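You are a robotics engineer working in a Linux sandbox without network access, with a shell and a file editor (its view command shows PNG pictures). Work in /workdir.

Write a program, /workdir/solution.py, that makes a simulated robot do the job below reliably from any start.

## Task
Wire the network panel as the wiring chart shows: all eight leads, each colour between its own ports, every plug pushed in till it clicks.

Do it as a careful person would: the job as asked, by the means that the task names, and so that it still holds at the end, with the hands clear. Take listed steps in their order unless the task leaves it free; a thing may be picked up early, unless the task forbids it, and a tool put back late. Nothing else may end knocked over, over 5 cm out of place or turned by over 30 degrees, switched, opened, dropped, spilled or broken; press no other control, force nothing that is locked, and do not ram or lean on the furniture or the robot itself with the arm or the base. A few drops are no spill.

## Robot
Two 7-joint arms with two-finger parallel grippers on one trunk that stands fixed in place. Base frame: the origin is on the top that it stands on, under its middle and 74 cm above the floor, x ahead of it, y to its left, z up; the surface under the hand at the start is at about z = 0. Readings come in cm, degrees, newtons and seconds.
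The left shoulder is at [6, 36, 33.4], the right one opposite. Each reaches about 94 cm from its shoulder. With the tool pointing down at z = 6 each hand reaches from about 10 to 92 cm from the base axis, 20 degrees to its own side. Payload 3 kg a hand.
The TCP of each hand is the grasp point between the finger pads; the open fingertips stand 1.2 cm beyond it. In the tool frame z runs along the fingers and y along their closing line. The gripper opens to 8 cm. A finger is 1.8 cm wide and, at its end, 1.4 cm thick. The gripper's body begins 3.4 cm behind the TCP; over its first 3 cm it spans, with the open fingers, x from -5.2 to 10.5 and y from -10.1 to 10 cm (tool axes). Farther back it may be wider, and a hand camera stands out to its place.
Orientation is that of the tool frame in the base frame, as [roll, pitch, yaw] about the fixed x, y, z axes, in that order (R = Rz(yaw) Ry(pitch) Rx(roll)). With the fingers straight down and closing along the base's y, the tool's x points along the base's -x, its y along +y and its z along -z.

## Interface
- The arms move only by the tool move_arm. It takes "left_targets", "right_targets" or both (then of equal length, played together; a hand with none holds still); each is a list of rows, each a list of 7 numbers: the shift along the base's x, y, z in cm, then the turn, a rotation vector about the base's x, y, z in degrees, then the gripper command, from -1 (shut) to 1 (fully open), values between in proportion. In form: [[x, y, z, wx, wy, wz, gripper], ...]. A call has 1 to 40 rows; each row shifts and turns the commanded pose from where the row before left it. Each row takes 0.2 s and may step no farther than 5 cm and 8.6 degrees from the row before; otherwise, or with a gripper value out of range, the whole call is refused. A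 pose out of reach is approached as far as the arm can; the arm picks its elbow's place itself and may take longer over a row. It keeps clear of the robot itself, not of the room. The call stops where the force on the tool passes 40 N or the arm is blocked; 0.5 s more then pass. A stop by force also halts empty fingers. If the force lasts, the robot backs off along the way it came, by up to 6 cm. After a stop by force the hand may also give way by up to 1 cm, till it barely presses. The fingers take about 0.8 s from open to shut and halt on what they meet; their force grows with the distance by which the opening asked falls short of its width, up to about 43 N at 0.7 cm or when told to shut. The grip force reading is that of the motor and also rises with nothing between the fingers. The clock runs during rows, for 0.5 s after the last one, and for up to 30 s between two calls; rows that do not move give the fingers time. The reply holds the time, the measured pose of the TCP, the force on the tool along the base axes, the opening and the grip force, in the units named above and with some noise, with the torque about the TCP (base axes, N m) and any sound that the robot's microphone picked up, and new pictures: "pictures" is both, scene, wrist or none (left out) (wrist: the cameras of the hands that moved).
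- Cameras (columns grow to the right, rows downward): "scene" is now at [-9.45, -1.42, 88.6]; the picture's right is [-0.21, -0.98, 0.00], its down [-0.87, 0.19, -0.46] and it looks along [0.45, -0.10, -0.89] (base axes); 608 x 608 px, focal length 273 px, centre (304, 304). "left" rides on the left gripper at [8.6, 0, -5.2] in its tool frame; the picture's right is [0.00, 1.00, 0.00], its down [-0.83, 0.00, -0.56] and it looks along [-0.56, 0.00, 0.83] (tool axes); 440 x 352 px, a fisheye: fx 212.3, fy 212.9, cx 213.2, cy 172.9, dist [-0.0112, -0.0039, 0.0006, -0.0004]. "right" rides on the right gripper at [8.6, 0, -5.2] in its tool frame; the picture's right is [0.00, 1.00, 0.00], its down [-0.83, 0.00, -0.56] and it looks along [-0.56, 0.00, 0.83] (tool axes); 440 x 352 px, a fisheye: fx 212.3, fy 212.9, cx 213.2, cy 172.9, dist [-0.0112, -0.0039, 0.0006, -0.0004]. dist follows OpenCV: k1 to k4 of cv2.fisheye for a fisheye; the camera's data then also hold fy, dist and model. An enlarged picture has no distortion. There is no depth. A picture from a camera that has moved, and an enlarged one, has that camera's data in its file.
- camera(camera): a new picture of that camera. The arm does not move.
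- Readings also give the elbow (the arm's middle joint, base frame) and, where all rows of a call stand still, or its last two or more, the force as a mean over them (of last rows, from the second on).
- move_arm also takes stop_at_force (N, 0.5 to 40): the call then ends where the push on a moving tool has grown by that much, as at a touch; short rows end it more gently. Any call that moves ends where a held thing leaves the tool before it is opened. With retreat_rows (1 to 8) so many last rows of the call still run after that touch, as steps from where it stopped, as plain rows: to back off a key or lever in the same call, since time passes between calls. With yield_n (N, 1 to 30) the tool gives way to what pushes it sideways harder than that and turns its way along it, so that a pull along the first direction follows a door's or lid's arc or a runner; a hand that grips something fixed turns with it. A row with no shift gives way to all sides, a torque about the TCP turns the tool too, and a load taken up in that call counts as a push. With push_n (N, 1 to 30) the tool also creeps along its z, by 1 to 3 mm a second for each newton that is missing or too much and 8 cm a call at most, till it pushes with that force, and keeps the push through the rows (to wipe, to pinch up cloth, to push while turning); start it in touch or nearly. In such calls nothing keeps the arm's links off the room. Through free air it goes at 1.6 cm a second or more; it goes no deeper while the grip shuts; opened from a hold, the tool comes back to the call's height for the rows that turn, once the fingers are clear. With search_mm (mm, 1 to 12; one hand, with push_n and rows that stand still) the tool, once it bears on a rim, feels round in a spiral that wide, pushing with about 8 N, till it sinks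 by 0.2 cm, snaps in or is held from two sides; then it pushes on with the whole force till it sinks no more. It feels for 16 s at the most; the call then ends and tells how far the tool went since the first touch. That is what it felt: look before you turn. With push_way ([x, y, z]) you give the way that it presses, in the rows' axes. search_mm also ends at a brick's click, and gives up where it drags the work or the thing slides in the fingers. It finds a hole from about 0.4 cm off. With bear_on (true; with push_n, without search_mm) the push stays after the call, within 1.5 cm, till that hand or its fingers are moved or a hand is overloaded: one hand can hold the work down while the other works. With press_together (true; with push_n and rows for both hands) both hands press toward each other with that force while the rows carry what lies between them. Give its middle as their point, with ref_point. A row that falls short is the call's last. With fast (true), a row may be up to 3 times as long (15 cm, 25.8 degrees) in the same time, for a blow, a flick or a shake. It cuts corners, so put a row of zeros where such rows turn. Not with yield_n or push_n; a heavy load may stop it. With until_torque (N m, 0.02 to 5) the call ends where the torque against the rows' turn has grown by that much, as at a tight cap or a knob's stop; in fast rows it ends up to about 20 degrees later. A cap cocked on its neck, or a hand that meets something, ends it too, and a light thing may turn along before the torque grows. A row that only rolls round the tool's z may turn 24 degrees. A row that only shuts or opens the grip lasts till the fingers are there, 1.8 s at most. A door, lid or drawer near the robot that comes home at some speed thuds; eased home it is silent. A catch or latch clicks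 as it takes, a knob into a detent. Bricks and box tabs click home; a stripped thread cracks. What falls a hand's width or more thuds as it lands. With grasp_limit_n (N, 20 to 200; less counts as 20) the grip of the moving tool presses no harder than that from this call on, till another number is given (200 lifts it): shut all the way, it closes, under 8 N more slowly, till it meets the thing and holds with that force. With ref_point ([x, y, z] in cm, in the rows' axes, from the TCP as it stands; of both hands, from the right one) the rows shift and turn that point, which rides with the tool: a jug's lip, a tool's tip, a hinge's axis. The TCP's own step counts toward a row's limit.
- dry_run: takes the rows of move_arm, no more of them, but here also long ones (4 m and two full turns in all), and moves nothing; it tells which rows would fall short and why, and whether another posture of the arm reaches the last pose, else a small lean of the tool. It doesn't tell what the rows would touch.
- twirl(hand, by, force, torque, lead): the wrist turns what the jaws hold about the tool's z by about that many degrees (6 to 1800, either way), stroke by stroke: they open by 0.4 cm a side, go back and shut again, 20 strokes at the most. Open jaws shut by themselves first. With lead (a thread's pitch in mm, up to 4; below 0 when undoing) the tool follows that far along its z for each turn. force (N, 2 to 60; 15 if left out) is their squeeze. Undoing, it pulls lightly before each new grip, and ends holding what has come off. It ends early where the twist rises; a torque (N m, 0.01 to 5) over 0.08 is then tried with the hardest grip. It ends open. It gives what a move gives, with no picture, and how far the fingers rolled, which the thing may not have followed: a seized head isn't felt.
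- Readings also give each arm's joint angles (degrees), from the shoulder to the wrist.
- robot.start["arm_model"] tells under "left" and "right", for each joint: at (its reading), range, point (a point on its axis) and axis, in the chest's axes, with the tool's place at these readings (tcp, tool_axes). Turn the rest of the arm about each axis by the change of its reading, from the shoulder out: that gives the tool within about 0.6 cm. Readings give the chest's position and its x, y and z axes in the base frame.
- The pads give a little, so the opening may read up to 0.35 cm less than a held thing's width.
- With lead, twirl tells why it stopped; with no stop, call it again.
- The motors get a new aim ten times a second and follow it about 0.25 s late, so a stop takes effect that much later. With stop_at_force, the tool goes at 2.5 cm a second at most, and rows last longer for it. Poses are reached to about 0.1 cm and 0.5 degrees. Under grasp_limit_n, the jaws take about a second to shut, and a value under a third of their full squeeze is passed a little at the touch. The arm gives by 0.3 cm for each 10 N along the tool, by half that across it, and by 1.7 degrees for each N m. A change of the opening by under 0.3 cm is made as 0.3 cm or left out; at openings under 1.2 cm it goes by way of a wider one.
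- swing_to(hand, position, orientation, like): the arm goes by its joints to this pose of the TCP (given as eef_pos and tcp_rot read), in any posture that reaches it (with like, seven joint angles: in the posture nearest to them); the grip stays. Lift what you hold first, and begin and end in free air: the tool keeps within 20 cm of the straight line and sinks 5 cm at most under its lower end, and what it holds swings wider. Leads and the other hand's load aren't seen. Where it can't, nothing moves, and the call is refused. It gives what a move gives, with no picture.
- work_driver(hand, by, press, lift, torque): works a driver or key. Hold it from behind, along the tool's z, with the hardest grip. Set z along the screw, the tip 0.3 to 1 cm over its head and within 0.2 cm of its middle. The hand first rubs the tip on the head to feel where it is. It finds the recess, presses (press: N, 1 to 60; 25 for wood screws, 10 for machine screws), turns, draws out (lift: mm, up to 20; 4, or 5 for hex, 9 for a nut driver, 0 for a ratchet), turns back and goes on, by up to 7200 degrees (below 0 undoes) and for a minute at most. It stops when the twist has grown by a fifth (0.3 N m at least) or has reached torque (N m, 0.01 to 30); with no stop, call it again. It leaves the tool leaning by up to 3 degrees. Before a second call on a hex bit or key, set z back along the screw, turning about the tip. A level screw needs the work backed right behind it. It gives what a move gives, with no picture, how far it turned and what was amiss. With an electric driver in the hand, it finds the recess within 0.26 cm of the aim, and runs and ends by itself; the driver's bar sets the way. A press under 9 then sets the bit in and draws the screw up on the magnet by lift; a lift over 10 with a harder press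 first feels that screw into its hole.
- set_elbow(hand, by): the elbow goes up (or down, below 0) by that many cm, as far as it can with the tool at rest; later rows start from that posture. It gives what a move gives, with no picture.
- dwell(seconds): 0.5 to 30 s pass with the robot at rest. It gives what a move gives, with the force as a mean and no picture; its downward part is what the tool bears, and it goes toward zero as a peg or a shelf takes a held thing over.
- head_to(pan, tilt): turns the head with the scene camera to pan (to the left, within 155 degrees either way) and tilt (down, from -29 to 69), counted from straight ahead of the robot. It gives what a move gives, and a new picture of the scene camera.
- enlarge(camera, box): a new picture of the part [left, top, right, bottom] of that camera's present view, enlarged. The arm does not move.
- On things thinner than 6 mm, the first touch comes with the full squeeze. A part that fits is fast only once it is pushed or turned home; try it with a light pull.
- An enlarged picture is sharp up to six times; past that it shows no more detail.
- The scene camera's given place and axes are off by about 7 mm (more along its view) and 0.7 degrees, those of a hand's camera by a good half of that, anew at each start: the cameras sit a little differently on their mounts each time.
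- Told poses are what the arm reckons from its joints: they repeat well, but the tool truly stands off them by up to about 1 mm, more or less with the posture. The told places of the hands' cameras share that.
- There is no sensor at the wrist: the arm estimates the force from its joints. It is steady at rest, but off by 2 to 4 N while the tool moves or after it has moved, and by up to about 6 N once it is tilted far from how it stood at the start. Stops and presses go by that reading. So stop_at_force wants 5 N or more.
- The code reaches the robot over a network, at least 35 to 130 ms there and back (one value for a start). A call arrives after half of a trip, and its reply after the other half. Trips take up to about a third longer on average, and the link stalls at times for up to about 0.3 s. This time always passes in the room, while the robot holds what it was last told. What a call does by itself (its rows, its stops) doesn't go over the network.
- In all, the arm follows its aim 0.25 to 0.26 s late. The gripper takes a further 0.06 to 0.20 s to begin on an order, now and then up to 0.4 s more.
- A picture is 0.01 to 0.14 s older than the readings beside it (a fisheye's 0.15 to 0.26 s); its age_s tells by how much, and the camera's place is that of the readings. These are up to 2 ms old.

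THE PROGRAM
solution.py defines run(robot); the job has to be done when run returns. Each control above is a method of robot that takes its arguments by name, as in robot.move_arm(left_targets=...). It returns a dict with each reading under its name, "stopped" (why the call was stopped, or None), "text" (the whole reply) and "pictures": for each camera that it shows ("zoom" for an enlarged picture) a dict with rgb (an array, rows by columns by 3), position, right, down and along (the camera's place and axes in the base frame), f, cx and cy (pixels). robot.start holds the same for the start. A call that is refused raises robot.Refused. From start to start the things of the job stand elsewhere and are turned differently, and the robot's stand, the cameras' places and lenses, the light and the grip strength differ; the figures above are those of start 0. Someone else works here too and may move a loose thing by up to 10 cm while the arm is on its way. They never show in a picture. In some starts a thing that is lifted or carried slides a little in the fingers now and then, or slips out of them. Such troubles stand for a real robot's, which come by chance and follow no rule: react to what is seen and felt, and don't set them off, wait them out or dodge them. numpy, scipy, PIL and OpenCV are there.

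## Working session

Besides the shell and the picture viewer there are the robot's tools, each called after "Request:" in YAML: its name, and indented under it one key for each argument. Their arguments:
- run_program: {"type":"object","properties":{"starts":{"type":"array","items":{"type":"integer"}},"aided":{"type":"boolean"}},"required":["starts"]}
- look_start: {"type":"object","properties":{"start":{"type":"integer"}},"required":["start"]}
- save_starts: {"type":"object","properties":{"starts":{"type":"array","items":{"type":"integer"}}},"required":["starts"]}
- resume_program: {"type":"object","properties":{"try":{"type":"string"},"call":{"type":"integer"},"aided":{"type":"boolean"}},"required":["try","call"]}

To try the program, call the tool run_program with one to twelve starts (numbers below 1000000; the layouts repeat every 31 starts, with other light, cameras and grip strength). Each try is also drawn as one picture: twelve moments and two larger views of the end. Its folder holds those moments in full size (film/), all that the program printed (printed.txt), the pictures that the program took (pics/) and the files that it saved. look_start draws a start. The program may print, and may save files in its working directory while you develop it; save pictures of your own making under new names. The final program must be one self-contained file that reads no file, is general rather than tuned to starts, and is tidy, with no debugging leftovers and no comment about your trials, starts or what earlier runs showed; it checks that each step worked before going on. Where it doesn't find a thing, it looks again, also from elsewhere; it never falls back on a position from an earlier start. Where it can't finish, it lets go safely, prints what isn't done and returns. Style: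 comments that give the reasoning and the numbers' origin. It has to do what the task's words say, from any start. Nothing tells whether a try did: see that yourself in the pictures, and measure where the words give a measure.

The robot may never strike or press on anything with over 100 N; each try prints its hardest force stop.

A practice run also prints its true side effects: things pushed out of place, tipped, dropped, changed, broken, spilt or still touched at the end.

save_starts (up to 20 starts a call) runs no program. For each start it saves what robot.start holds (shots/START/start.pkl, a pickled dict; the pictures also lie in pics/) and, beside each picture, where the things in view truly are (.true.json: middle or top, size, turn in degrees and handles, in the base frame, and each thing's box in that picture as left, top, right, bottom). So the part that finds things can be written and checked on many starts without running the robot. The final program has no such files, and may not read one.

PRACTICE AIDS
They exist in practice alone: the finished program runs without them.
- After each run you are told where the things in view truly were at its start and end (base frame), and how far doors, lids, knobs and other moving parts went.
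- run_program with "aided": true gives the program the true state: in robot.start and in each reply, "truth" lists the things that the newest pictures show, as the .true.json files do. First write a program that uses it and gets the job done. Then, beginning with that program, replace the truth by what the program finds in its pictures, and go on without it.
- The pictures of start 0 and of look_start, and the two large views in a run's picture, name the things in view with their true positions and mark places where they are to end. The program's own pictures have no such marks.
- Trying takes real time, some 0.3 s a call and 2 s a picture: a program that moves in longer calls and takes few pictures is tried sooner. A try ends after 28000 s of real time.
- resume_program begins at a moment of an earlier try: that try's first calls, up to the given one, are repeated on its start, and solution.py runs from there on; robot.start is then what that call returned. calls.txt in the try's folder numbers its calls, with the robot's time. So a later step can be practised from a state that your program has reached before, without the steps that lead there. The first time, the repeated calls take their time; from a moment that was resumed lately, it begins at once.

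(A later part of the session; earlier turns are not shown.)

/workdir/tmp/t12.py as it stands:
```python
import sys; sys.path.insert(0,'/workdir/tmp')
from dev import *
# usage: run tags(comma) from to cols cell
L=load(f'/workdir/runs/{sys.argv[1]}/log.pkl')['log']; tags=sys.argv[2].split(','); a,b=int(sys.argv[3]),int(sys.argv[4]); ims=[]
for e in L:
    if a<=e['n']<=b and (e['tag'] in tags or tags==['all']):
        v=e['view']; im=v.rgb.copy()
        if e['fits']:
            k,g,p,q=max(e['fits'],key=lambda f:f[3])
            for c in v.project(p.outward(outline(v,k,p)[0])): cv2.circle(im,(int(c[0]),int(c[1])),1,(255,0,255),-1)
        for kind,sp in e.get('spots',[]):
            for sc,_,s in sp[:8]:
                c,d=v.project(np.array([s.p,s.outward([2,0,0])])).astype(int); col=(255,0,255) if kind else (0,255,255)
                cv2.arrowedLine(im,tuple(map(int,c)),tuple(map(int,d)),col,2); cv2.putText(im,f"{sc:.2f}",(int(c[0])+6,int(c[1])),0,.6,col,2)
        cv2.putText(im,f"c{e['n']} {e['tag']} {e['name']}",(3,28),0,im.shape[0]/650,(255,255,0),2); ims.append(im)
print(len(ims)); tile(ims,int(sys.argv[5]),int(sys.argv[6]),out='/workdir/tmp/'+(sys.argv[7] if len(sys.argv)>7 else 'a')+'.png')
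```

```bash
cd /workdir && cat > tmp/lg.py <<'E'
import sys,re
L=open(f'/workdir/runs/{sys.argv[1]}/printed.txt').read().splitlines(); a,b=int(sys.argv[2]),int(sys.argv[3]); c=0; out=[]; cur=''
for l in L:
    m=re.match(r'\[(\d+)s c(\d+)\]\s*(.*)',l)
    if m: c=int(m[2]); t=m[3]
    else: t='!! '+re.sub(r'^\w+ lead: ','',l)[:70]
    if not a<=c<=b or t.startswith(('swing','holds','STOP','calib')) or t.strip()=='text:': continue
    t=re.sub(r'\s+',' ',t).replace('[ ','[').replace(' ]',']').replace('left','L').replace('right','R')
    if t.startswith('=='): t='\n'+f'{m[1]}s '+t if ' L ' in t else t
    elif t.startswith('hang'): t=f'c{c} '+re.sub(r' \[[^\[]*\]$','',t)
    elif t.startswith('press'):
        k=re.match(r'press (\d+) (search)? ?off (\[.*?\]) depth (\S+) \[(\S+) (\S+) (\S+)\] ?(SNAP)?',t); t=f"p{k[1]}{'s' if k[2] else ''} d{k[4]} t{float(k[6]):.0f}{' SNAP'+k[3] if k[8] else ''}"
    elif t.startswith('shut'): continue
    elif t.startswith('text'): t=f'c{c} '+re.sub(r'.*?\(row \d+: ','',t)[:60]
    elif t.startswith('short'): t=t[:t.index(']')+1] if len(sys.argv)<5 else t
    elif t.startswith('gripped'): t=f'c{c} '+re.sub(r'moved.*?\] ','',t)
    elif t.startswith('grip'): t=re.sub(r'grip (\w) \[(\S+) \S+ (\S+)\]',r'g\1(\2,\3)',t)
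    elif t.startswith('!!') or t.startswith('heard'): t=f'c{c} '+t
    out.append(t)
print(' | '.join(out))
E
python tmp/lg.py 021_start33 380 1100; echo; python tmp/lg.py 021_start34 0 800
```

```text
c381 the arm would meet the other arm; short by 0.6 cm and 1.0 de | short R [46.4 13.9 31.5] | c381 !! a hand fell short of its aim | c392 hang R [-0.4 0.2 13.] ax[-2. 7.] hd-63 [0.28, 0.39] | gR(0.15,-2.11) 0.77 | gR(0.17,-2.13) 0.8 | p20 d0.05 t0 | p20s d0.96 t-1 SNAP[-0.36 0.01] | gL(-0.21,-1.87) 0.77 | p20 d0.89 t0 SNAP[-0.12 -0.] | 
692s == SUPPLY C L power -1 | == LOCK HUB POWER R power -1 | c421 gripped R power lean 0 [53.4 -40.9 1.6] 1.03 [(0.84, 0.0)] | c432 hang L [0.3 0.5 13.1] ax[-0. -1.] hd90 [0.13, 0.39, 0.48] | gL(1.05,-2.15) 0.74 | c437 !! the plug sits badly in the fingers | c448 hang R [-0.3 0.1 13.1] ax[-2. 5.] hd-100 [0.49, 0.48] | gR(0.29,-2.06) 0.77 | c453 !! no plug was seen hanging still | c474 !! no plug was seen hanging still | c492 !! no plug was seen hanging still | laid out | c524 gripped R power lean 0 [54.4 -41.4 1.6] 1.03 [(0.77, 0.0)] | c524 !! no plug was seen hanging still | c550 !! no plug was seen hanging still | c573 !! no plug was seen hanging still | laid out | c610 gripped R power lean 0 [52.6 -52. 1.6] 1.06 [(0.88, 0.0)] | c610 !! no plug was seen hanging still | laid out | 
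991s == SUPPLY C L power -1 | == LOCK HUB POWER R power -1 | c656 gripped L power lean 0 [56.5 22.6 1.6] 1.03 [(0.83, 0.0)] | c665 hang R [-0.4 -0.7 13.2] ax[-4. 4.] hd-94 [0.38, 0.4] | gR(0.27,-1.98) 0.74 | c679 hang L [-0.6 -0.2 13.1] ax[-4. -4.] hd86 [0.46, 0.44] | gL(0.77,-2.44) 0.77 | c684 !! the plug sits badly in the fingers | c699 hang L [-0.5 -0.2 12.8] ax[-1. -4.] hd95 [0.3, 0.32, 0.49, 0.49] | gL(0.47,-1.88) 0.77 | gR(0.43,-2.) 0.75 | p20 d0.08 t-1 | p20s d1.03 t-1 SNAP[-0.33 -0.01] | gL(0.25,-1.93) 0.8 | p20 d0.96 t0 SNAP[-0.22 -0.03] | 
1106s == MODEM POWER L power -1 | == SUPPLY A R power -1 | c728 gripped R power lean 0 [47.5 -46.1 1.6] 1.03 [(0.84, 0.0)] | c745 hang L [-3.7 -1.4 14.6] ax[-25. -4.] hd90 [0.56, 0.55] | gL(0.61,-2.12) 0.76 | c754 the arm would meet the other arm; short by 3.7 cm and 7.0 de | short R [46.4 13.9 31.5] | c754 !! a hand fell short of its aim | c767 the arm would meet the other arm; short by 2.9 cm and 0.0 de | short R [43.4 14.7 32.2] | c767 !! a hand fell short of its aim | c781 the arm would meet the other arm; short by 3.6 cm and 0.0 de | short R [43. 14.9 30.9] | c781 !! a hand fell short of its aim | laid out | c798 gripped L power lean 0 [38.4 25.4 1.7] 1.06 [(0.92, 0.0)] | c821 hang R [-1.6 0.4 16.9] ax[-9. 34.] hd-84 [0.3, 0.3] | c824 !! the fingers closed to 0.46 cm | c844 hang R [-1.3 0.9 16.6] ax[-4. 37.] hd-84 [0.36, 0.35] | short R [44.8 16.6 13.8] | c845 !! stopped in row 11 (R hand): the force on the tool passed its limit | c868 hang R [-1.3 0.7 16.8] ax[-6. 36.] hd-95 [0.37, 0.38, 0.39, 0.36] | gR(1.41,-3.23) 0.69 | c873 !! the plug sits badly in the fingers | laid out | c894 gripped R power lean 0 [55. -51.8 1.6] 1.06 [(0.91, 0.0)] | c909 hang L [-3. -0.9 17.5] ax[-1. -7.] hd84 [0.24, 0.24, 0.22, 0.25, 0.31] | c912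 !! the fingers closed to 0.19 cm | c925 hang L [-3.1 -1.2 17.1] ax[-3. -6.] hd91 [0.31, 0.28, 0.31] | c928 !! the fingers closed to 0.57 cm | laid out | 
1440s == MODEM POWER L power -1 | == SUPPLY A R power -1 | c939 !! it does not lie where it seemed to | c956 gripped R power lean 0 [46.9 -44.6 1.7] 1.06 [(0.86, 0.0)] | c956 !! no plug was seen hanging still | c982 !! no plug was seen hanging still | c1005 !! no plug was seen hanging still | laid out | c1041 gripped L power lean 0 [45.3 31.6 1.6] 1.03 [(0.77, 0.0)] | no reach <genexpr> {'L': [37.0, 32.0, 42.0]} | c1053 hang R [-0.2 -0.6 13.4] ax[-3. 2.] hd-101 [0.2, 0.4, 0.48] | gR(0.53,-2.17) 0.73 | c1067 hang L [-0.5 -0.3 13.] ax[-3. -4.] hd85 [0.48, 0.51] | gL(0.37,-2.24) 0.73 | gL(0.17,-2.2) 0.75 | p20 d0.89 t-0 SNAP[-0.01 0.05] | gR(0.33,-2.12) 0.75 | p20 d0.99 t-0 SNAP[-0.09 -0.] | 
1641s == SUPPLY D L power -1 | == DOORBELL POWER R power -1 | c1095 gripped R power lean 0 [34.2 -48.6 1.6] 1.03 [(0.72, 0.0)]

chart [22. -2.5 -3.4] 3.9 3.9 stage [44. 17.1 0.] | 
43s == THERMOSTAT USB L usb 4 | == ROUTER USB R usb 4 | c36 gripped L usb lean 0 [36.9 16.1 1.6] 1.5 [(0.94, 0.08)] | c45 hang R [0.8 -0.5 13.] ax[-0. 0.] hd-91 [0.41, 0.89] | gR(0.15,-2.06) 0.79 | c57 hang L [-0.4 -0.1 13.] ax[-1. -2.] hd84 [0.71] | gL(-0.01,-2.19) 0.81 | gL(0.27,-2.22) 0.79 | p20 d0.92 t0 SNAP[0.11 -0.05] | gR(0.17,-2.04) 0.83 | p20 d0.95 t0 SNAP[0.04 0.02] | 
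124s == ROUTER LAN 2 L lan 4 | == LOCK HUB LAN R lan 4 | c85 gripped R lan lean 0 [52.1 -41.8 1.7] 1.43 [(0.95, 0.0)] | c96 hang L [0.2 -0.3 13.1] ax[-0. -5.] hd93 [0.4, 0.55, 0.58] | gL(0.13,-2.04) 0.77 | c105 the arm would meet the other arm; short by 1.3 cm and 2.0 de | short R [46.5 9.5 31.5] | c105 !! a hand fell short of its aim | c114 hang R [-0.4 0.4 13.1] ax[-1. 9.] hd-173 [0.59] | gR(0.63,-2.37) 0.77 | gR(0.47,-2.47) 0.78 | p20 d0.8 t-0 | p28 d0.81 t-0 | gR(0.49,-2.44) 0.82 | p20 d0.89 t2 | p28 d1.0 t3 | gR(0.45,-2.4) 0.81 | p20 d0.68 t-3 | p28 d0.71 t-3 | gR(0.43,-2.41) 0.81 | p20 d1.39 t6 SNAP[-0.1 -0.01] | gL(0.09,-2.02) 0.84 | p20 d1.27 t-0 SNAP[-0.04 -0.06] | 
262s == MODEM LAN L lan across 94 | == ROUTER WAN R lan 4 | c159 gripped L lan lean 0 [47.5 11.4 1.7] 1.4 [(0.97, 0.0)] | c166 hang R [-0.7 -1.8 14.3] ax[-3. -2.] hd174 [0.61] | c170 !! the fingers closed to 1.2 cm | c181 hang R [0.3 -0.2 13.] ax[-1. 3.] hd-94 [0.81] | gR(0.57,-2.16) 0.8 | c187 the arm would meet the other arm; sh | short L [44. 22.1 18.] | short R [44. 11.6 34.] | c187 !! stopped in row 6 (L hand): the arm was blocked (arm near the other  | c190 the arm would meet the other arm; sh | short L [44. 22.1 18.] | short R [44. 11.6 34.] | c190 !! stopped in row 8 (L hand): the arm was blocked (arm near the other  | short L [44. 22.1 18.] | short R [44. 11.6 34.] | c193 !! stopped in row 8 (L hand): the arm was blocked (arm near the other  | short L [44. 22.1 18.] | short R [44. 11.6 34.] | c196 !! stopped in row 7 (L hand): the arm was blocked (arm near the other  | short L [44. 22.1 18.] | short R [44. 11.6 34.] | c199 !! stopped in row 7 (L hand): the arm was blocked (arm near the other  | short L [44. 22.1 18.] | short R [44. 11.6 34.] | c202 !! stopped in row 7 (L hand): the arm was blocked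 (arm near the other  | short L [44. 22.1 18.] | short R [44. 11.6 34.] | c205 !! stopped in row 6 (L hand): the arm was blocked (arm near the other  | short L [44. 22.1 18.] | short R [44. 11.6 34.] | c208 !! stopped in row 6 (L hand): the arm was blocked (arm near the other  | short L [44. 22.1 18.] | short R [44. 11.6 34.] | c211 !! stopped in row 6 (L hand): the arm was blocked (arm near the other  | c217 heard: thud | 
368s == MODEM LAN L lan across 94 | == ROUTER WAN R lan 4 | short L [37.6 19.8 1.6] | c226 !! the fingers came down on something | short L [44.5 8.1 1.6] | c237 gripped L lan lean 0 [44.5 8.1 1.9] 1.25 [(0.99, 1.07)] | c244 hang R [-3.6 3.8 17.1] ax[7. 6.] hd-127 [0.71] | gR(0.39,-1.71) 0.86 | c267 hang L [-0.3 0.1 13.3] ax[-16. -28.] hd44 [0.43, 0.7] | gL(-0.17,-2.08) 0.83 | gR(0.45,-1.71) 0.86 | p20 d1.36 t-1 SNAP[-0.07 -0.01] | gL(-0.15,-2.07) 0.85 | p20 d1.26 t-0 SNAP[0.07 0.07] | 
477s == ROUTER LAN 1 L lan 4 | == DOORBELL LAN R lan across -86 | c296 gripped R lan lean 0 [48.2 -38.5 1.6] 1.43 [(0.88, 0.0)] | c305 hang L [-0.3 0.1 13.5] ax[-2. -4.] hd95 [0.29, 0.61] | gL(0.19,-2.14) 0.81 | c319 hang R [-0.6 0.4 13.1] ax[-4. 6.] hd-81 [0.58, 0.58] | c323 !! the fingers closed to 1.43 cm | c334 hang R [-0.7 0. 12.7] ax[-2. 6.] hd-78 [0.6] | gR(0.91,-2.07) 0.81 | gL(0.33,-2.1) 0.85 | p20 d1.27 t-0 SNAP[-0.08 -0.04] | gR(1.01,-2.08) 0.83 | c350 !! the plug sits badly in the fingers | c357 heard: pop | unplugged | c366 hang R [1.1 0.2 14.4] ax[-21. 13.] hd-133 [0.31, 0.32] | gR(0.87,-2.39) 0.79 | gL(0.25,-2.06) 0.85 | p20 d1.29 t-1 SNAP[-0.04 -0.02] | gR(0.77,-2.37) 0.8 | p20 d0.89 t0 | p28 d0.92 t0 | gR(0.73,-2.38) 0.82 | p20 d1.27 t3 SNAP[0.04 0.1] | 
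682s == SUPPLY B L power 59 | == ROUTER POWER R power 4 | c401 gripped L power lean 0 [58.4 22.9 1.6] 1.05 [(0.89, 0.0)] | c410 hang R [-0. -0.2 13.2] ax[-2. 3.] hd-66 [0.53, 0.55] | gR(0.43,-2.09) 0.79 | c416 the arm would meet the other arm; sh | short L [44. 22.1 18.] | short R [44. 11.6 34.] | c416 !! stopped in row 6 (L hand): the arm was blocked (arm near the other  | c419 the arm would meet the other arm; sh | short L [44. 22.1 18.] | short R [44. 11.6 34.] | c419 !! stopped in row 8 (L hand): the arm was blocked (arm near the other  | short L [44. 22.1 18.] | short R [44. 11.6 34.] | c422 !! stopped in row 7 (L hand): the arm was blocked (arm near the other  | short L [44. 22.1 18.] | short R [44. 11.6 34.] | c425 !! stopped in row 7 (L hand): the arm was blocked (arm near the other  | short L [44. 22.1 18.] | short R [44. 11.6 34.] | c428 !! stopped in row 7 (L hand): the arm was blocked (arm near the other  | short L [44. 22.1 18.] | short R [44. 11.6 34.] | c431 !! stopped in row 7 (L hand): the arm was blocked (arm near the other  | short L [44. 22.1 18.] | short R [44. 11.6 34.] | c434 !! stopped in row 7 (L hand): the arm was blocked (arm near the other  | short L [44. 22.1 18.] | short R [44. 11.6 34.] | c437 !! stopped in row 7 (L hand): the arm was blocked (arm near the other  | short L [44. 22.1 18.] | short R [44. 11.6 34.] | c440 !! stopped in row 7 (L hand): the arm was blocked (arm near the other  | short L [44. 22.1 18.] | short R [44. 11.6 34.] | c443 !! stopped in row 7 (L hand): the arm was blocked (arm near the other  | c449 heard: thud, thud | 
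761s == SUPPLY B L power 59 | == ROUTER POWER R power 4 | c459 gripped R power lean 0 [45.2 -45.1 1.6] 1.05 [(0.84, 0.0)] | no reach <genexpr> {'R': [37.0, -45.0, 42.0]} | c471 hang L [0.3 1. 13.3] ax[-1. -2.] hd85 [0.35, 0.4, 0.41] | gL(0.45,-2.07) 0.84 | c485 hang R [-0.4 -0. 12.7] ax[-3. 6.] hd-80 [0.5, 0.42] | gR(0.33,-2.2) 0.79 | gR(0.13,-2.18) 0.8 | p20 d1.02 t-0 SNAP[-0.01 -0.] | gL(0.51,-2.1) 0.82 | p20 d0.96 t-0 SNAP[-0.09 0.04] | 
848s == SUPPLY C L power 59 | == LOCK HUB POWER R power 4 | c513 gripped L power lean 0 [49.8 21.5 1.6] 1.05 [(0.59, 0.0)] | c528 hang R [-1.4 -0.3 14.] ax[-30. -3.] hd-72 [0.71] | gR(0.69,-1.94) 0.79 | c533 !! no plug was seen hanging still | c569 hang L [-3. -1.8 13.2] ax[5. -8.] hd87 [0.41, 0.41] | gL(0.47,-2.03) 0.8 | gR(0.71,-1.96) 0.78 | p20 d1.01 t-1 SNAP[-0.07 0.01] | gL(0.17,-1.96) 0.78 | p20 d0.54 t0 | p28 d0.91 t0 SNAP[0.05 0.01] | 
959s == MODEM POWER L power 59 | == SUPPLY A R power -51 | c598 gripped L power lean 0 [45.1 27.7 1.6] 1.05 [(0.82, 0.0)] | c609 hang R [-0.3 -0.1 13.1] ax[-3. 2.] hd-77 [0.28, 0.49, 0.59] | gR(0.29,-1.95) 0.8 | c615 the arm would meet the other arm; sh | short L [44. 22.1 18.] | short R [44. 11.6 34.] | c615 !! stopped in row 6 (L hand): the arm was blocked (arm near the other  | c618 the arm would meet the other arm; sh | short L [44. 22.1 18.] | short R [44. 11.6 34.] | c618 !! stopped in row 8 (L hand): the arm was blocked (arm near the other  | short L [44. 22.1 18.] | short R [44. 11.6 34.] | c621 !! stopped in row 8 (L hand): the arm was blocked (arm near the other  | short L [44. 22.1 18.] | short R [44. 11.6 34.] | c624 !! stopped in row 7 (L hand): the arm was blocked (arm near the other  | short L [44. 22.1 18.] | short R [44. 11.6 34.] | c627 !! stopped in row 7 (L hand): the arm was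 blocked (arm near the other  | short L [44. 22.1 18.] | short R [44. 11.6 34.] | c630 !! stopped in row 7 (L hand): the arm was blocked (arm near the other  | short L [44. 22.1 18.] | short R [44. 11.6 34.] | c633 !! stopped in row 7 (L hand): the arm was blocked (arm near the other  | short L [44. 22.1 18.] | short R [44. 11.6 34.] | c636 !! stopped in row 7 (L hand): the arm was blocked (arm near the other  | short L [44. 22.1 18.] | short R [44. 11.6 34.] | c639 !! stopped in row 7 (L hand): the arm was blocked (arm near the other  | short L [44. 22.1 18.] | short R [44. 11.6 34.] | c642 !! stopped in row 7 (L hand): the arm was blocked (arm near the other  | c648 heard: thud, thud | 
1041s == MODEM POWER L power 59 | == SUPPLY A R power -51 | c658 gripped L power lean 0 [49. 22.3 1.6] 1.05 [(0.61, 0.03)] | c673 hang R [-1.6 -1.1 14.3] ax[-31. -1.] hd-75 [0.77] | gR(0.75,-2.15) 0.8 | c678 !! no plug was seen hanging still | c703 !! no plug was seen hanging still | c722 !! no plug was seen hanging still | laid out | c755 gripped R power lean 0 [54.2 -44.8 1.6] 1.05 [(0.85, 0.0)] | c780 hang L [-3.4 -2.7 15.5] ax[-0. -22.] hd105 [0.5, 0.38, 0.39] | gL(0.33,-2.06) 0.77 | c789 the arm would meet the other arm; short by 3.8 cm and 7.0 de | short R [46.5 9.5 31.5] | c789 !! a hand fell short of its aim | c792 !! no plug was seen hanging still
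```

```bash
cd /workdir && python tmp/t12.py 021_start33 watch,see_hanging 453 530 6 310 a
```

```text
25
```

View /workdir/tmp/a.png

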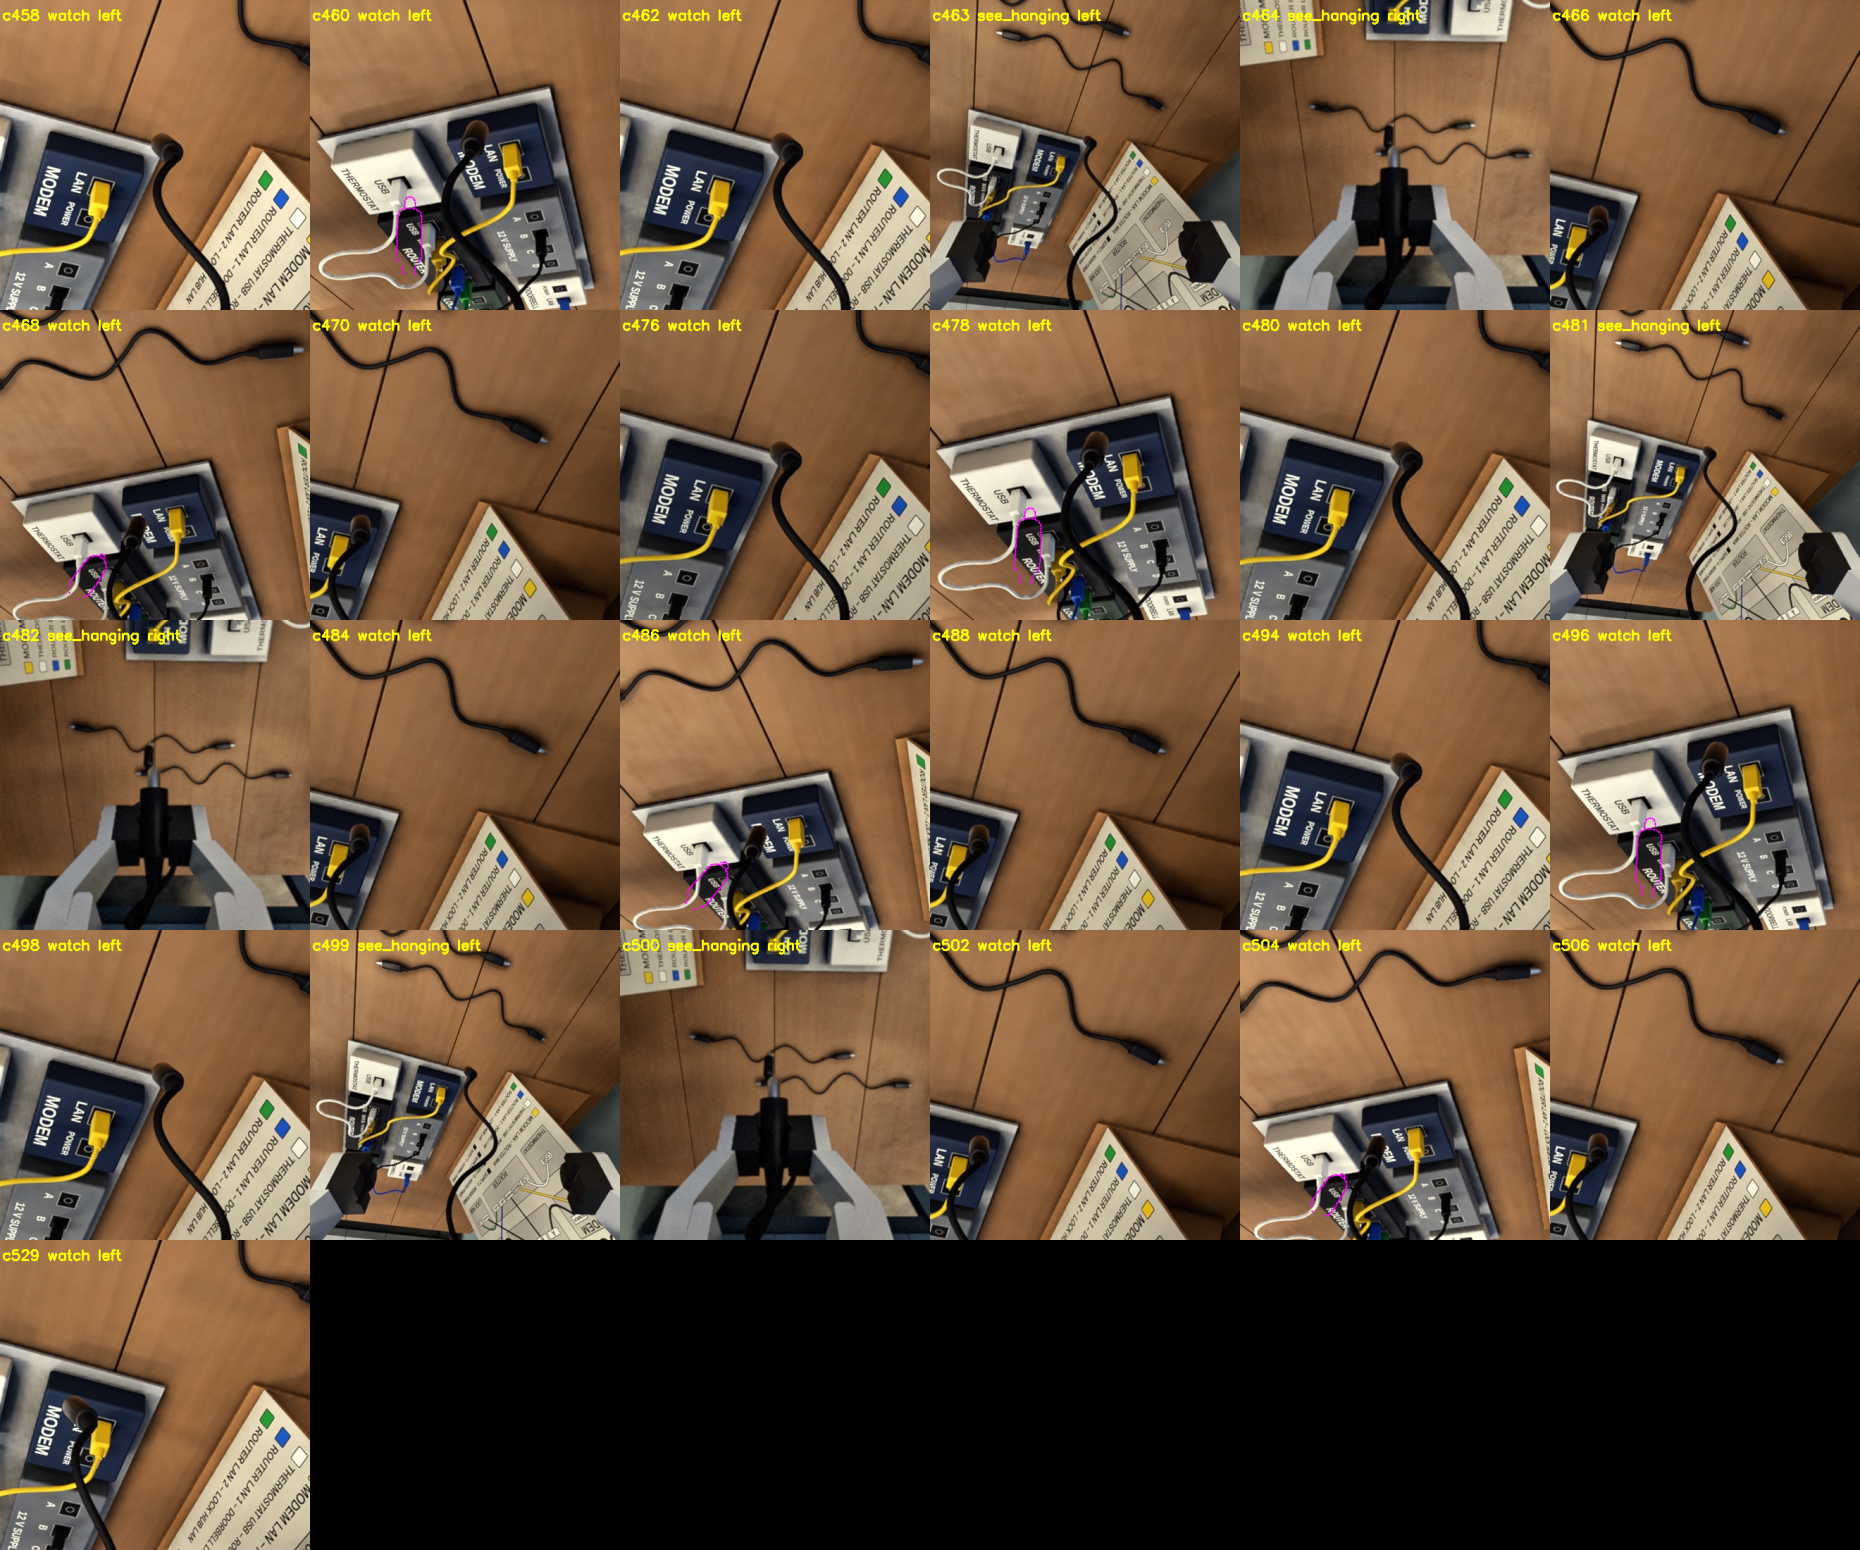

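```bash
cd /workdir && ls && wc -l src/*.py && cat mk && cat src/a_base.py
```

```text
mk
pics
runs
shots
solution.py
src
start0
tmp
  247 src/a_base.py
  126 src/b_panel.py
  210 src/c_plug.py
   79 src/d_table.py
  604 src/e_job.py
   36 src/x0.py
   58 src/x1.py
   85 src/x2.py
   22 src/x3.py
   22 src/x4.py
    1 src/x5.py
    8 src/x6.py
  108 src/x9.py
 1606 total
#!/bin/sh
cd /workdir
if [ "$1" = final ]; then cat src/[a-w]_*.py > solution.py; else cat src/[a-w]_*.py src/x9.py $@ > solution.py; fi
python -m pyflakes solution.py 2>/dev/null; python -c "import ast;ast.parse(open('solution.py').read())"
"""Wire the network panel."""
import cv2
import numpy as np
from scipy.optimize import least_squares
from scipy.spatial.transform import Rotation

HANDS = ("left", "right")
SIDE = {"left": 1, "right": -1}
OTHER = {"left": "right", "right": "left"}
UP = np.array([0.0, 0.0, 1.0])

# The panel, in its own frame: origin at the router's POWER port, u toward the
# rear, v to the left. All lengths in this file are in cm.
TOP = 3.4  # height of the devices' tops, which the ports are flush with
PORTS = {
    "MODEM LAN": (11.2, 16.5, "lan"), "MODEM POWER": (11.2, 12.7, "power"),
    "SUPPLY A": (11.2, 5.4, "power"), "SUPPLY B": (11.2, 1.8, "power"),
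    "SUPPLY C": (11.2, -1.8, "power"), "SUPPLY D": (11.2, -5.4, "power"),
    "DOORBELL POWER": (11.2, -12.7, "power"), "DOORBELL LAN": (11.2, -16.5, "lan"),
    "THERMOSTAT USB": (0, 14.8, "usb"), "ROUTER USB": (0, 6.8, "usb"),
    "ROUTER WAN": (0, 3.4, "lan"), "ROUTER POWER": (0, 0, "power"),
    "ROUTER LAN 1": (0, -3.4, "lan"), "ROUTER LAN 2": (0, -6.8, "lan"),
    "LOCK HUB POWER": (0, -12.9, "power"), "LOCK HUB LAN": (0, -16.7, "lan"),
}
# The devices' tops: u from, u to, v from, v to, brightness (1 is white).
DEVICES = [(6.0, 14.1, 10.3, 18.9, 0.15), (6.0, 14.1, -7.9, 7.9, 0.5), (6.0, 14.1, -18.9, -10.3, 1.0),
           (-5.0, 3.0, 10.7, 18.9, 1.0), (-5.0, 3.0, -8.9, 8.9, 0.15), (-5.0, 3.0, -18.9, -10.7, 0.25)]


# ---------------------------------------------------------------- geometry

def turn(vector):
    """The rotation matrix of a rotation vector in degrees."""
    return cv2.Rodrigues(np.radians(np.asarray(vector, float)))[0]


def turn_between(a, b):
    """The rotation vector in degrees, about the base's axes, that takes frame a to frame b."""
    return np.degrees(Rotation.from_matrix(b @ a.T).as_rotvec())


def about_z(degrees):
    return turn([0, 0, degrees])


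def unit(v):
    return v / np.linalg.norm(v)


def wrap(degrees, period=360):
    return (degrees + period / 2) % period - period / 2


def heading_of(v):
    return np.degrees(np.arctan2(v[1], v[0]))


def tool_frame(heading, lean=0.0):
    """Fingers down, the camera on the side of `heading`, the wrist leaning that way by `lean`."""
    return about_z(heading) @ turn([0, lean, 0]) @ np.diag([1.0, -1.0, -1.0])


class Pose:
    """A rigid frame: origin p, axes in the columns of R."""

    def __init__(self, p, R):
        self.p, self.R = np.array(p, float), np.array(R, float)

    def __matmul__(self, other):
        return Pose(self.p + self.R @ other.p, self.R @ other.R)

    def inverse(self):
        return Pose(-self.R.T @ self.p, self.R.T)

    def outward(self, points):
        return np.asarray(points, float) @ self.R.T + self.p

    def inward(self, points):
        return (np.asarray(points, float) - self.p) @ self.R

    def shifted(self, by):
        return Pose(self.p + by, self.R)

    def nudged(self, x):
        """Shifted by x[:3] and turned by x[3:] (degrees), both in its own axes."""
        return self @ Pose(x[:3], turn(x[3:6]))


class View:
    """An undistorted picture and the camera that took it."""

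    def __init__(self, picture, gains=1.0):
        self.rgb = np.uint8(np.minimum(picture["rgb"] * gains + 0.5, 255))
        self.f, self.centre = picture["f"], np.array([picture["cx"], picture["cy"]], float)
        self.camera = self.told = camera_of(picture)

    def project(self, points):
        q = self.camera.inward(points)
        return self.centre + self.f * q[..., :2] / np.maximum(q[..., 2:], 1e-3)

    def ray(self, pixel):
        return unit(self.camera.R @ np.append((pixel - self.centre) / self.f, 1.0))

    def holds(self, pixels, margin=0):
        return ((pixels >= margin) & (pixels <= np.array(self.rgb.shape[1::-1]) - 1 - margin)).all(-1)

    def sample(self, image, points):
        uv = self.project(points).astype(np.float32)
        return cv2.remap(image, uv[..., 0], uv[..., 1], cv2.INTER_LINEAR, borderMode=cv2.BORDER_CONSTANT)


def camera_of(picture):
    axes = np.column_stack([picture["right"], picture["down"], picture["along"]])
    return Pose(picture["position"], Rotation.from_matrix(axes).as_matrix())


def level_grid(frame, u_range, v_range, per_cm):
    """Points on a frame's u-v plane, laid out as the pixels of a picture (rows: u, columns: v)."""
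    u, v = (np.arange(round(a * per_cm), round(b * per_cm) + 1) / per_cm for a, b in (u_range, v_range))
    u, v = np.meshgrid(u, v, indexing="ij")
    return frame.outward(np.dstack([u, v, 0 * u]))


# ---------------------------------------------------------------- the robot

def eased(rows):
    """The rows with each shift spread over a second: a hanging lead's period, so that it is not set swinging."""
    out = np.pad(np.array(rows), ((2, 2), (0, 0)))
    out[:, :3] = np.column_stack([np.convolve(shifts, np.ones(5) / 5) for shifts in np.array(rows).T[:3]])
    out[:, 6] = rows[0][6]
    return out.tolist()


class Rig:
    """The robot, with absolute poses and calibrated hand cameras."""

    def __init__(self, robot):
        self.robot, self.reply = robot, robot.start
        pictures = robot.start["pictures"]
        self.lens = {name: pictures[name] for name in HANDS + ("scene",)}
        self.mount = {h: self.pose(h).inverse() @ camera_of(pictures[h]) for h in HANDS}
        self.camera_error = {name: np.zeros(6) for name in self.lens}
        self.gains = {name: np.ones(3) for name in self.lens}  # of red, green and blue, to undo the colour cast
        self.opening = {h: 8 for h in HANDS}  # as last commanded
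        self.aim = {h: self.pose(h) for h in HANDS}  # likewise: rows count from there, not from the reading
        self.posture, self.sounds = {}, []

    def pose(self, hand):
        angles = self.reply[hand + "_tcp_rot"]
        return Pose(self.reply[hand + "_eef_pos"], Rotation.from_euler("xyz", angles, degrees=True).as_matrix())

    def width(self, hand):
        return self.reply[hand + "_opening"]

    def call(self, control, **arguments):
        reply = getattr(self.robot, control)(**arguments)
        self.reply = {**self.reply, **reply}
        self.sounds += [line for line in reply["text"].splitlines() if line.startswith("heard")]
        return reply

    def rows(self, paths, step=4.5, turn_step=8.0):
        """Rows of move_arm that lead the hands through their lists of poses, in step with each other."""
        rows = {h: [] for h in paths}
        at = dict(self.aim)
        for goals in zip(*paths.values()):
            legs = {h: np.append(g.p - at[h].p, turn_between(at[h].R, g.R)) for h, g in zip(paths, goals)}
            count = 1 + int(max(max(np.linalg.norm(d[:3]) / step, np.linalg.norm(d[3:]) / turn_step)
                                for d in legs.values()))
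            for h, goal in zip(paths, goals):
                rows[h] += [[*map(float, legs[h] / count), self.opening[h] / 4 - 1]] * count
                at[h] = goal
        return rows

    def still(self, hand, count):
        return [[0.0] * 6 + [self.opening[hand] / 4 - 1]] * count

    def move(self, paths, step=4.5, gently=False, **options):
        """Plays the paths; tells whether the hands arrived."""
        rows = {h: (eased(r) if gently else r) + self.still(h, 1) for h, r in self.rows(paths, step).items()}
        for first in range(0, len(next(iter(rows.values()))), 40):
            reply = self.call("move_arm", **{h + "_targets": r[first:first + 40] for h, r in rows.items()}, **options)
            if reply["stopped"] or "out of reach" in reply["text"]:
                self.aim.update({h: self.pose(h) for h in paths})
                return False
        for hand, (*_, goal) in paths.items():
            # A press or a stop leaves the commanded pose up to 1 cm off the measured one, which shows
            # in the next move's miss. A small miss is mostly friction, and is only partly believed.
            now, share = self.pose(hand), 0.3 if self.is_at(hand, goal, 0.25, 1.2) else 1
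            self.aim[hand] = Pose(goal.p + share * (now.p - goal.p), turn(share * turn_between(goal.R, now.R)) @ goal.R)
        return all(self.is_at(h, path[-1], 1.6, 6) for h, path in paths.items())

    def is_at(self, hand, goal, cm=1.2, degrees=4):
        now = self.pose(hand)
        return np.linalg.norm(now.p - goal.p) < cm and np.linalg.norm(turn_between(now.R, goal.R)) < degrees

    def reaches(self, paths):
        rows = self.rows(paths, step=400, turn_step=179)
        return "short" not in self.robot.dry_run(**{h + "_targets": r for h, r in rows.items()})["text"]

    def restore_posture(self, hand, pose):
        """Brings the arm to this pose with its joints as they first stood there; the elbows drift with use."""
        joints = np.array(self.reply[hand + "_joint angles"])
        if self.is_at(hand, pose) and abs(joints - self.posture.setdefault(hand, joints)).max() < 20:
            return
        like = {"like": [float(a) for a in self.posture[hand]]} if hand in self.posture else {}
        angles = Rotation.from_matrix(pose.R).as_euler("xyz", degrees=True)
        try:
            self.call("swing_to", hand=hand, position=pose.p.tolist(), orientation=angles.tolist(), **like)
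        except self.robot.Refused:
            return
        self.aim[hand] = self.pose(hand)

    def grip(self, hand, opening):
        self.opening[hand] = min(opening, 8)
        self.call("move_arm", **{hand + "_targets": self.still(hand, 3)})
        return self.width(hand)

    def press(self, hand, way, force, rows, **options):
        self.call("move_arm", **{hand + "_targets": self.still(hand, rows)},
                  push_n=force, push_way=[float(c) for c in way], **options)
        self.aim[hand] = self.pose(hand)

    def look(self, name, point, radius):
        """An enlarged picture of the ball of that radius around a point."""
        lens = self.lens[name]
        camera = camera_of(lens) if name == "scene" else self.pose(name) @ self.mount[name]
        q = camera.nudged(self.camera_error[name]).inward(point)
        if name == "scene":
            offset, half = q[:2] / q[2], radius / q[2]
        else:  # a fisheye's picture is proportional to the angle off its axis
            off_axis = max(np.hypot(q[0], q[1]), 1e-6)
            offset = q[:2] / off_axis * np.arctan2(off_axis, q[2])
            half = np.arctan(radius / np.linalg.norm(q))
        size = np.array(lens["rgb"].shape[1::-1])
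        half = min(half * lens["f"], size.min() / 2)
        middle = np.clip([lens["cx"], lens["cy"]] + offset * lens["f"], half, size - half)
        box = [int(round(c)) for c in (*(middle - half), *(middle + half))]
        view = View(self.call("enlarge", camera=name, box=box)["pictures"]["zoom"], self.gains[name])
        view.camera = view.told.nudged(self.camera_error[name])
        return view

    def heard(self, sound):
        return any(sound in line for line in self.sounds)

    def aimed_at(self, hand, point, distance, R):
        """The hand's pose, turned as R, that has the point on its camera's axis."""
        return Pose(point - R @ self.mount[hand].outward([0, 0, distance]), R)
```

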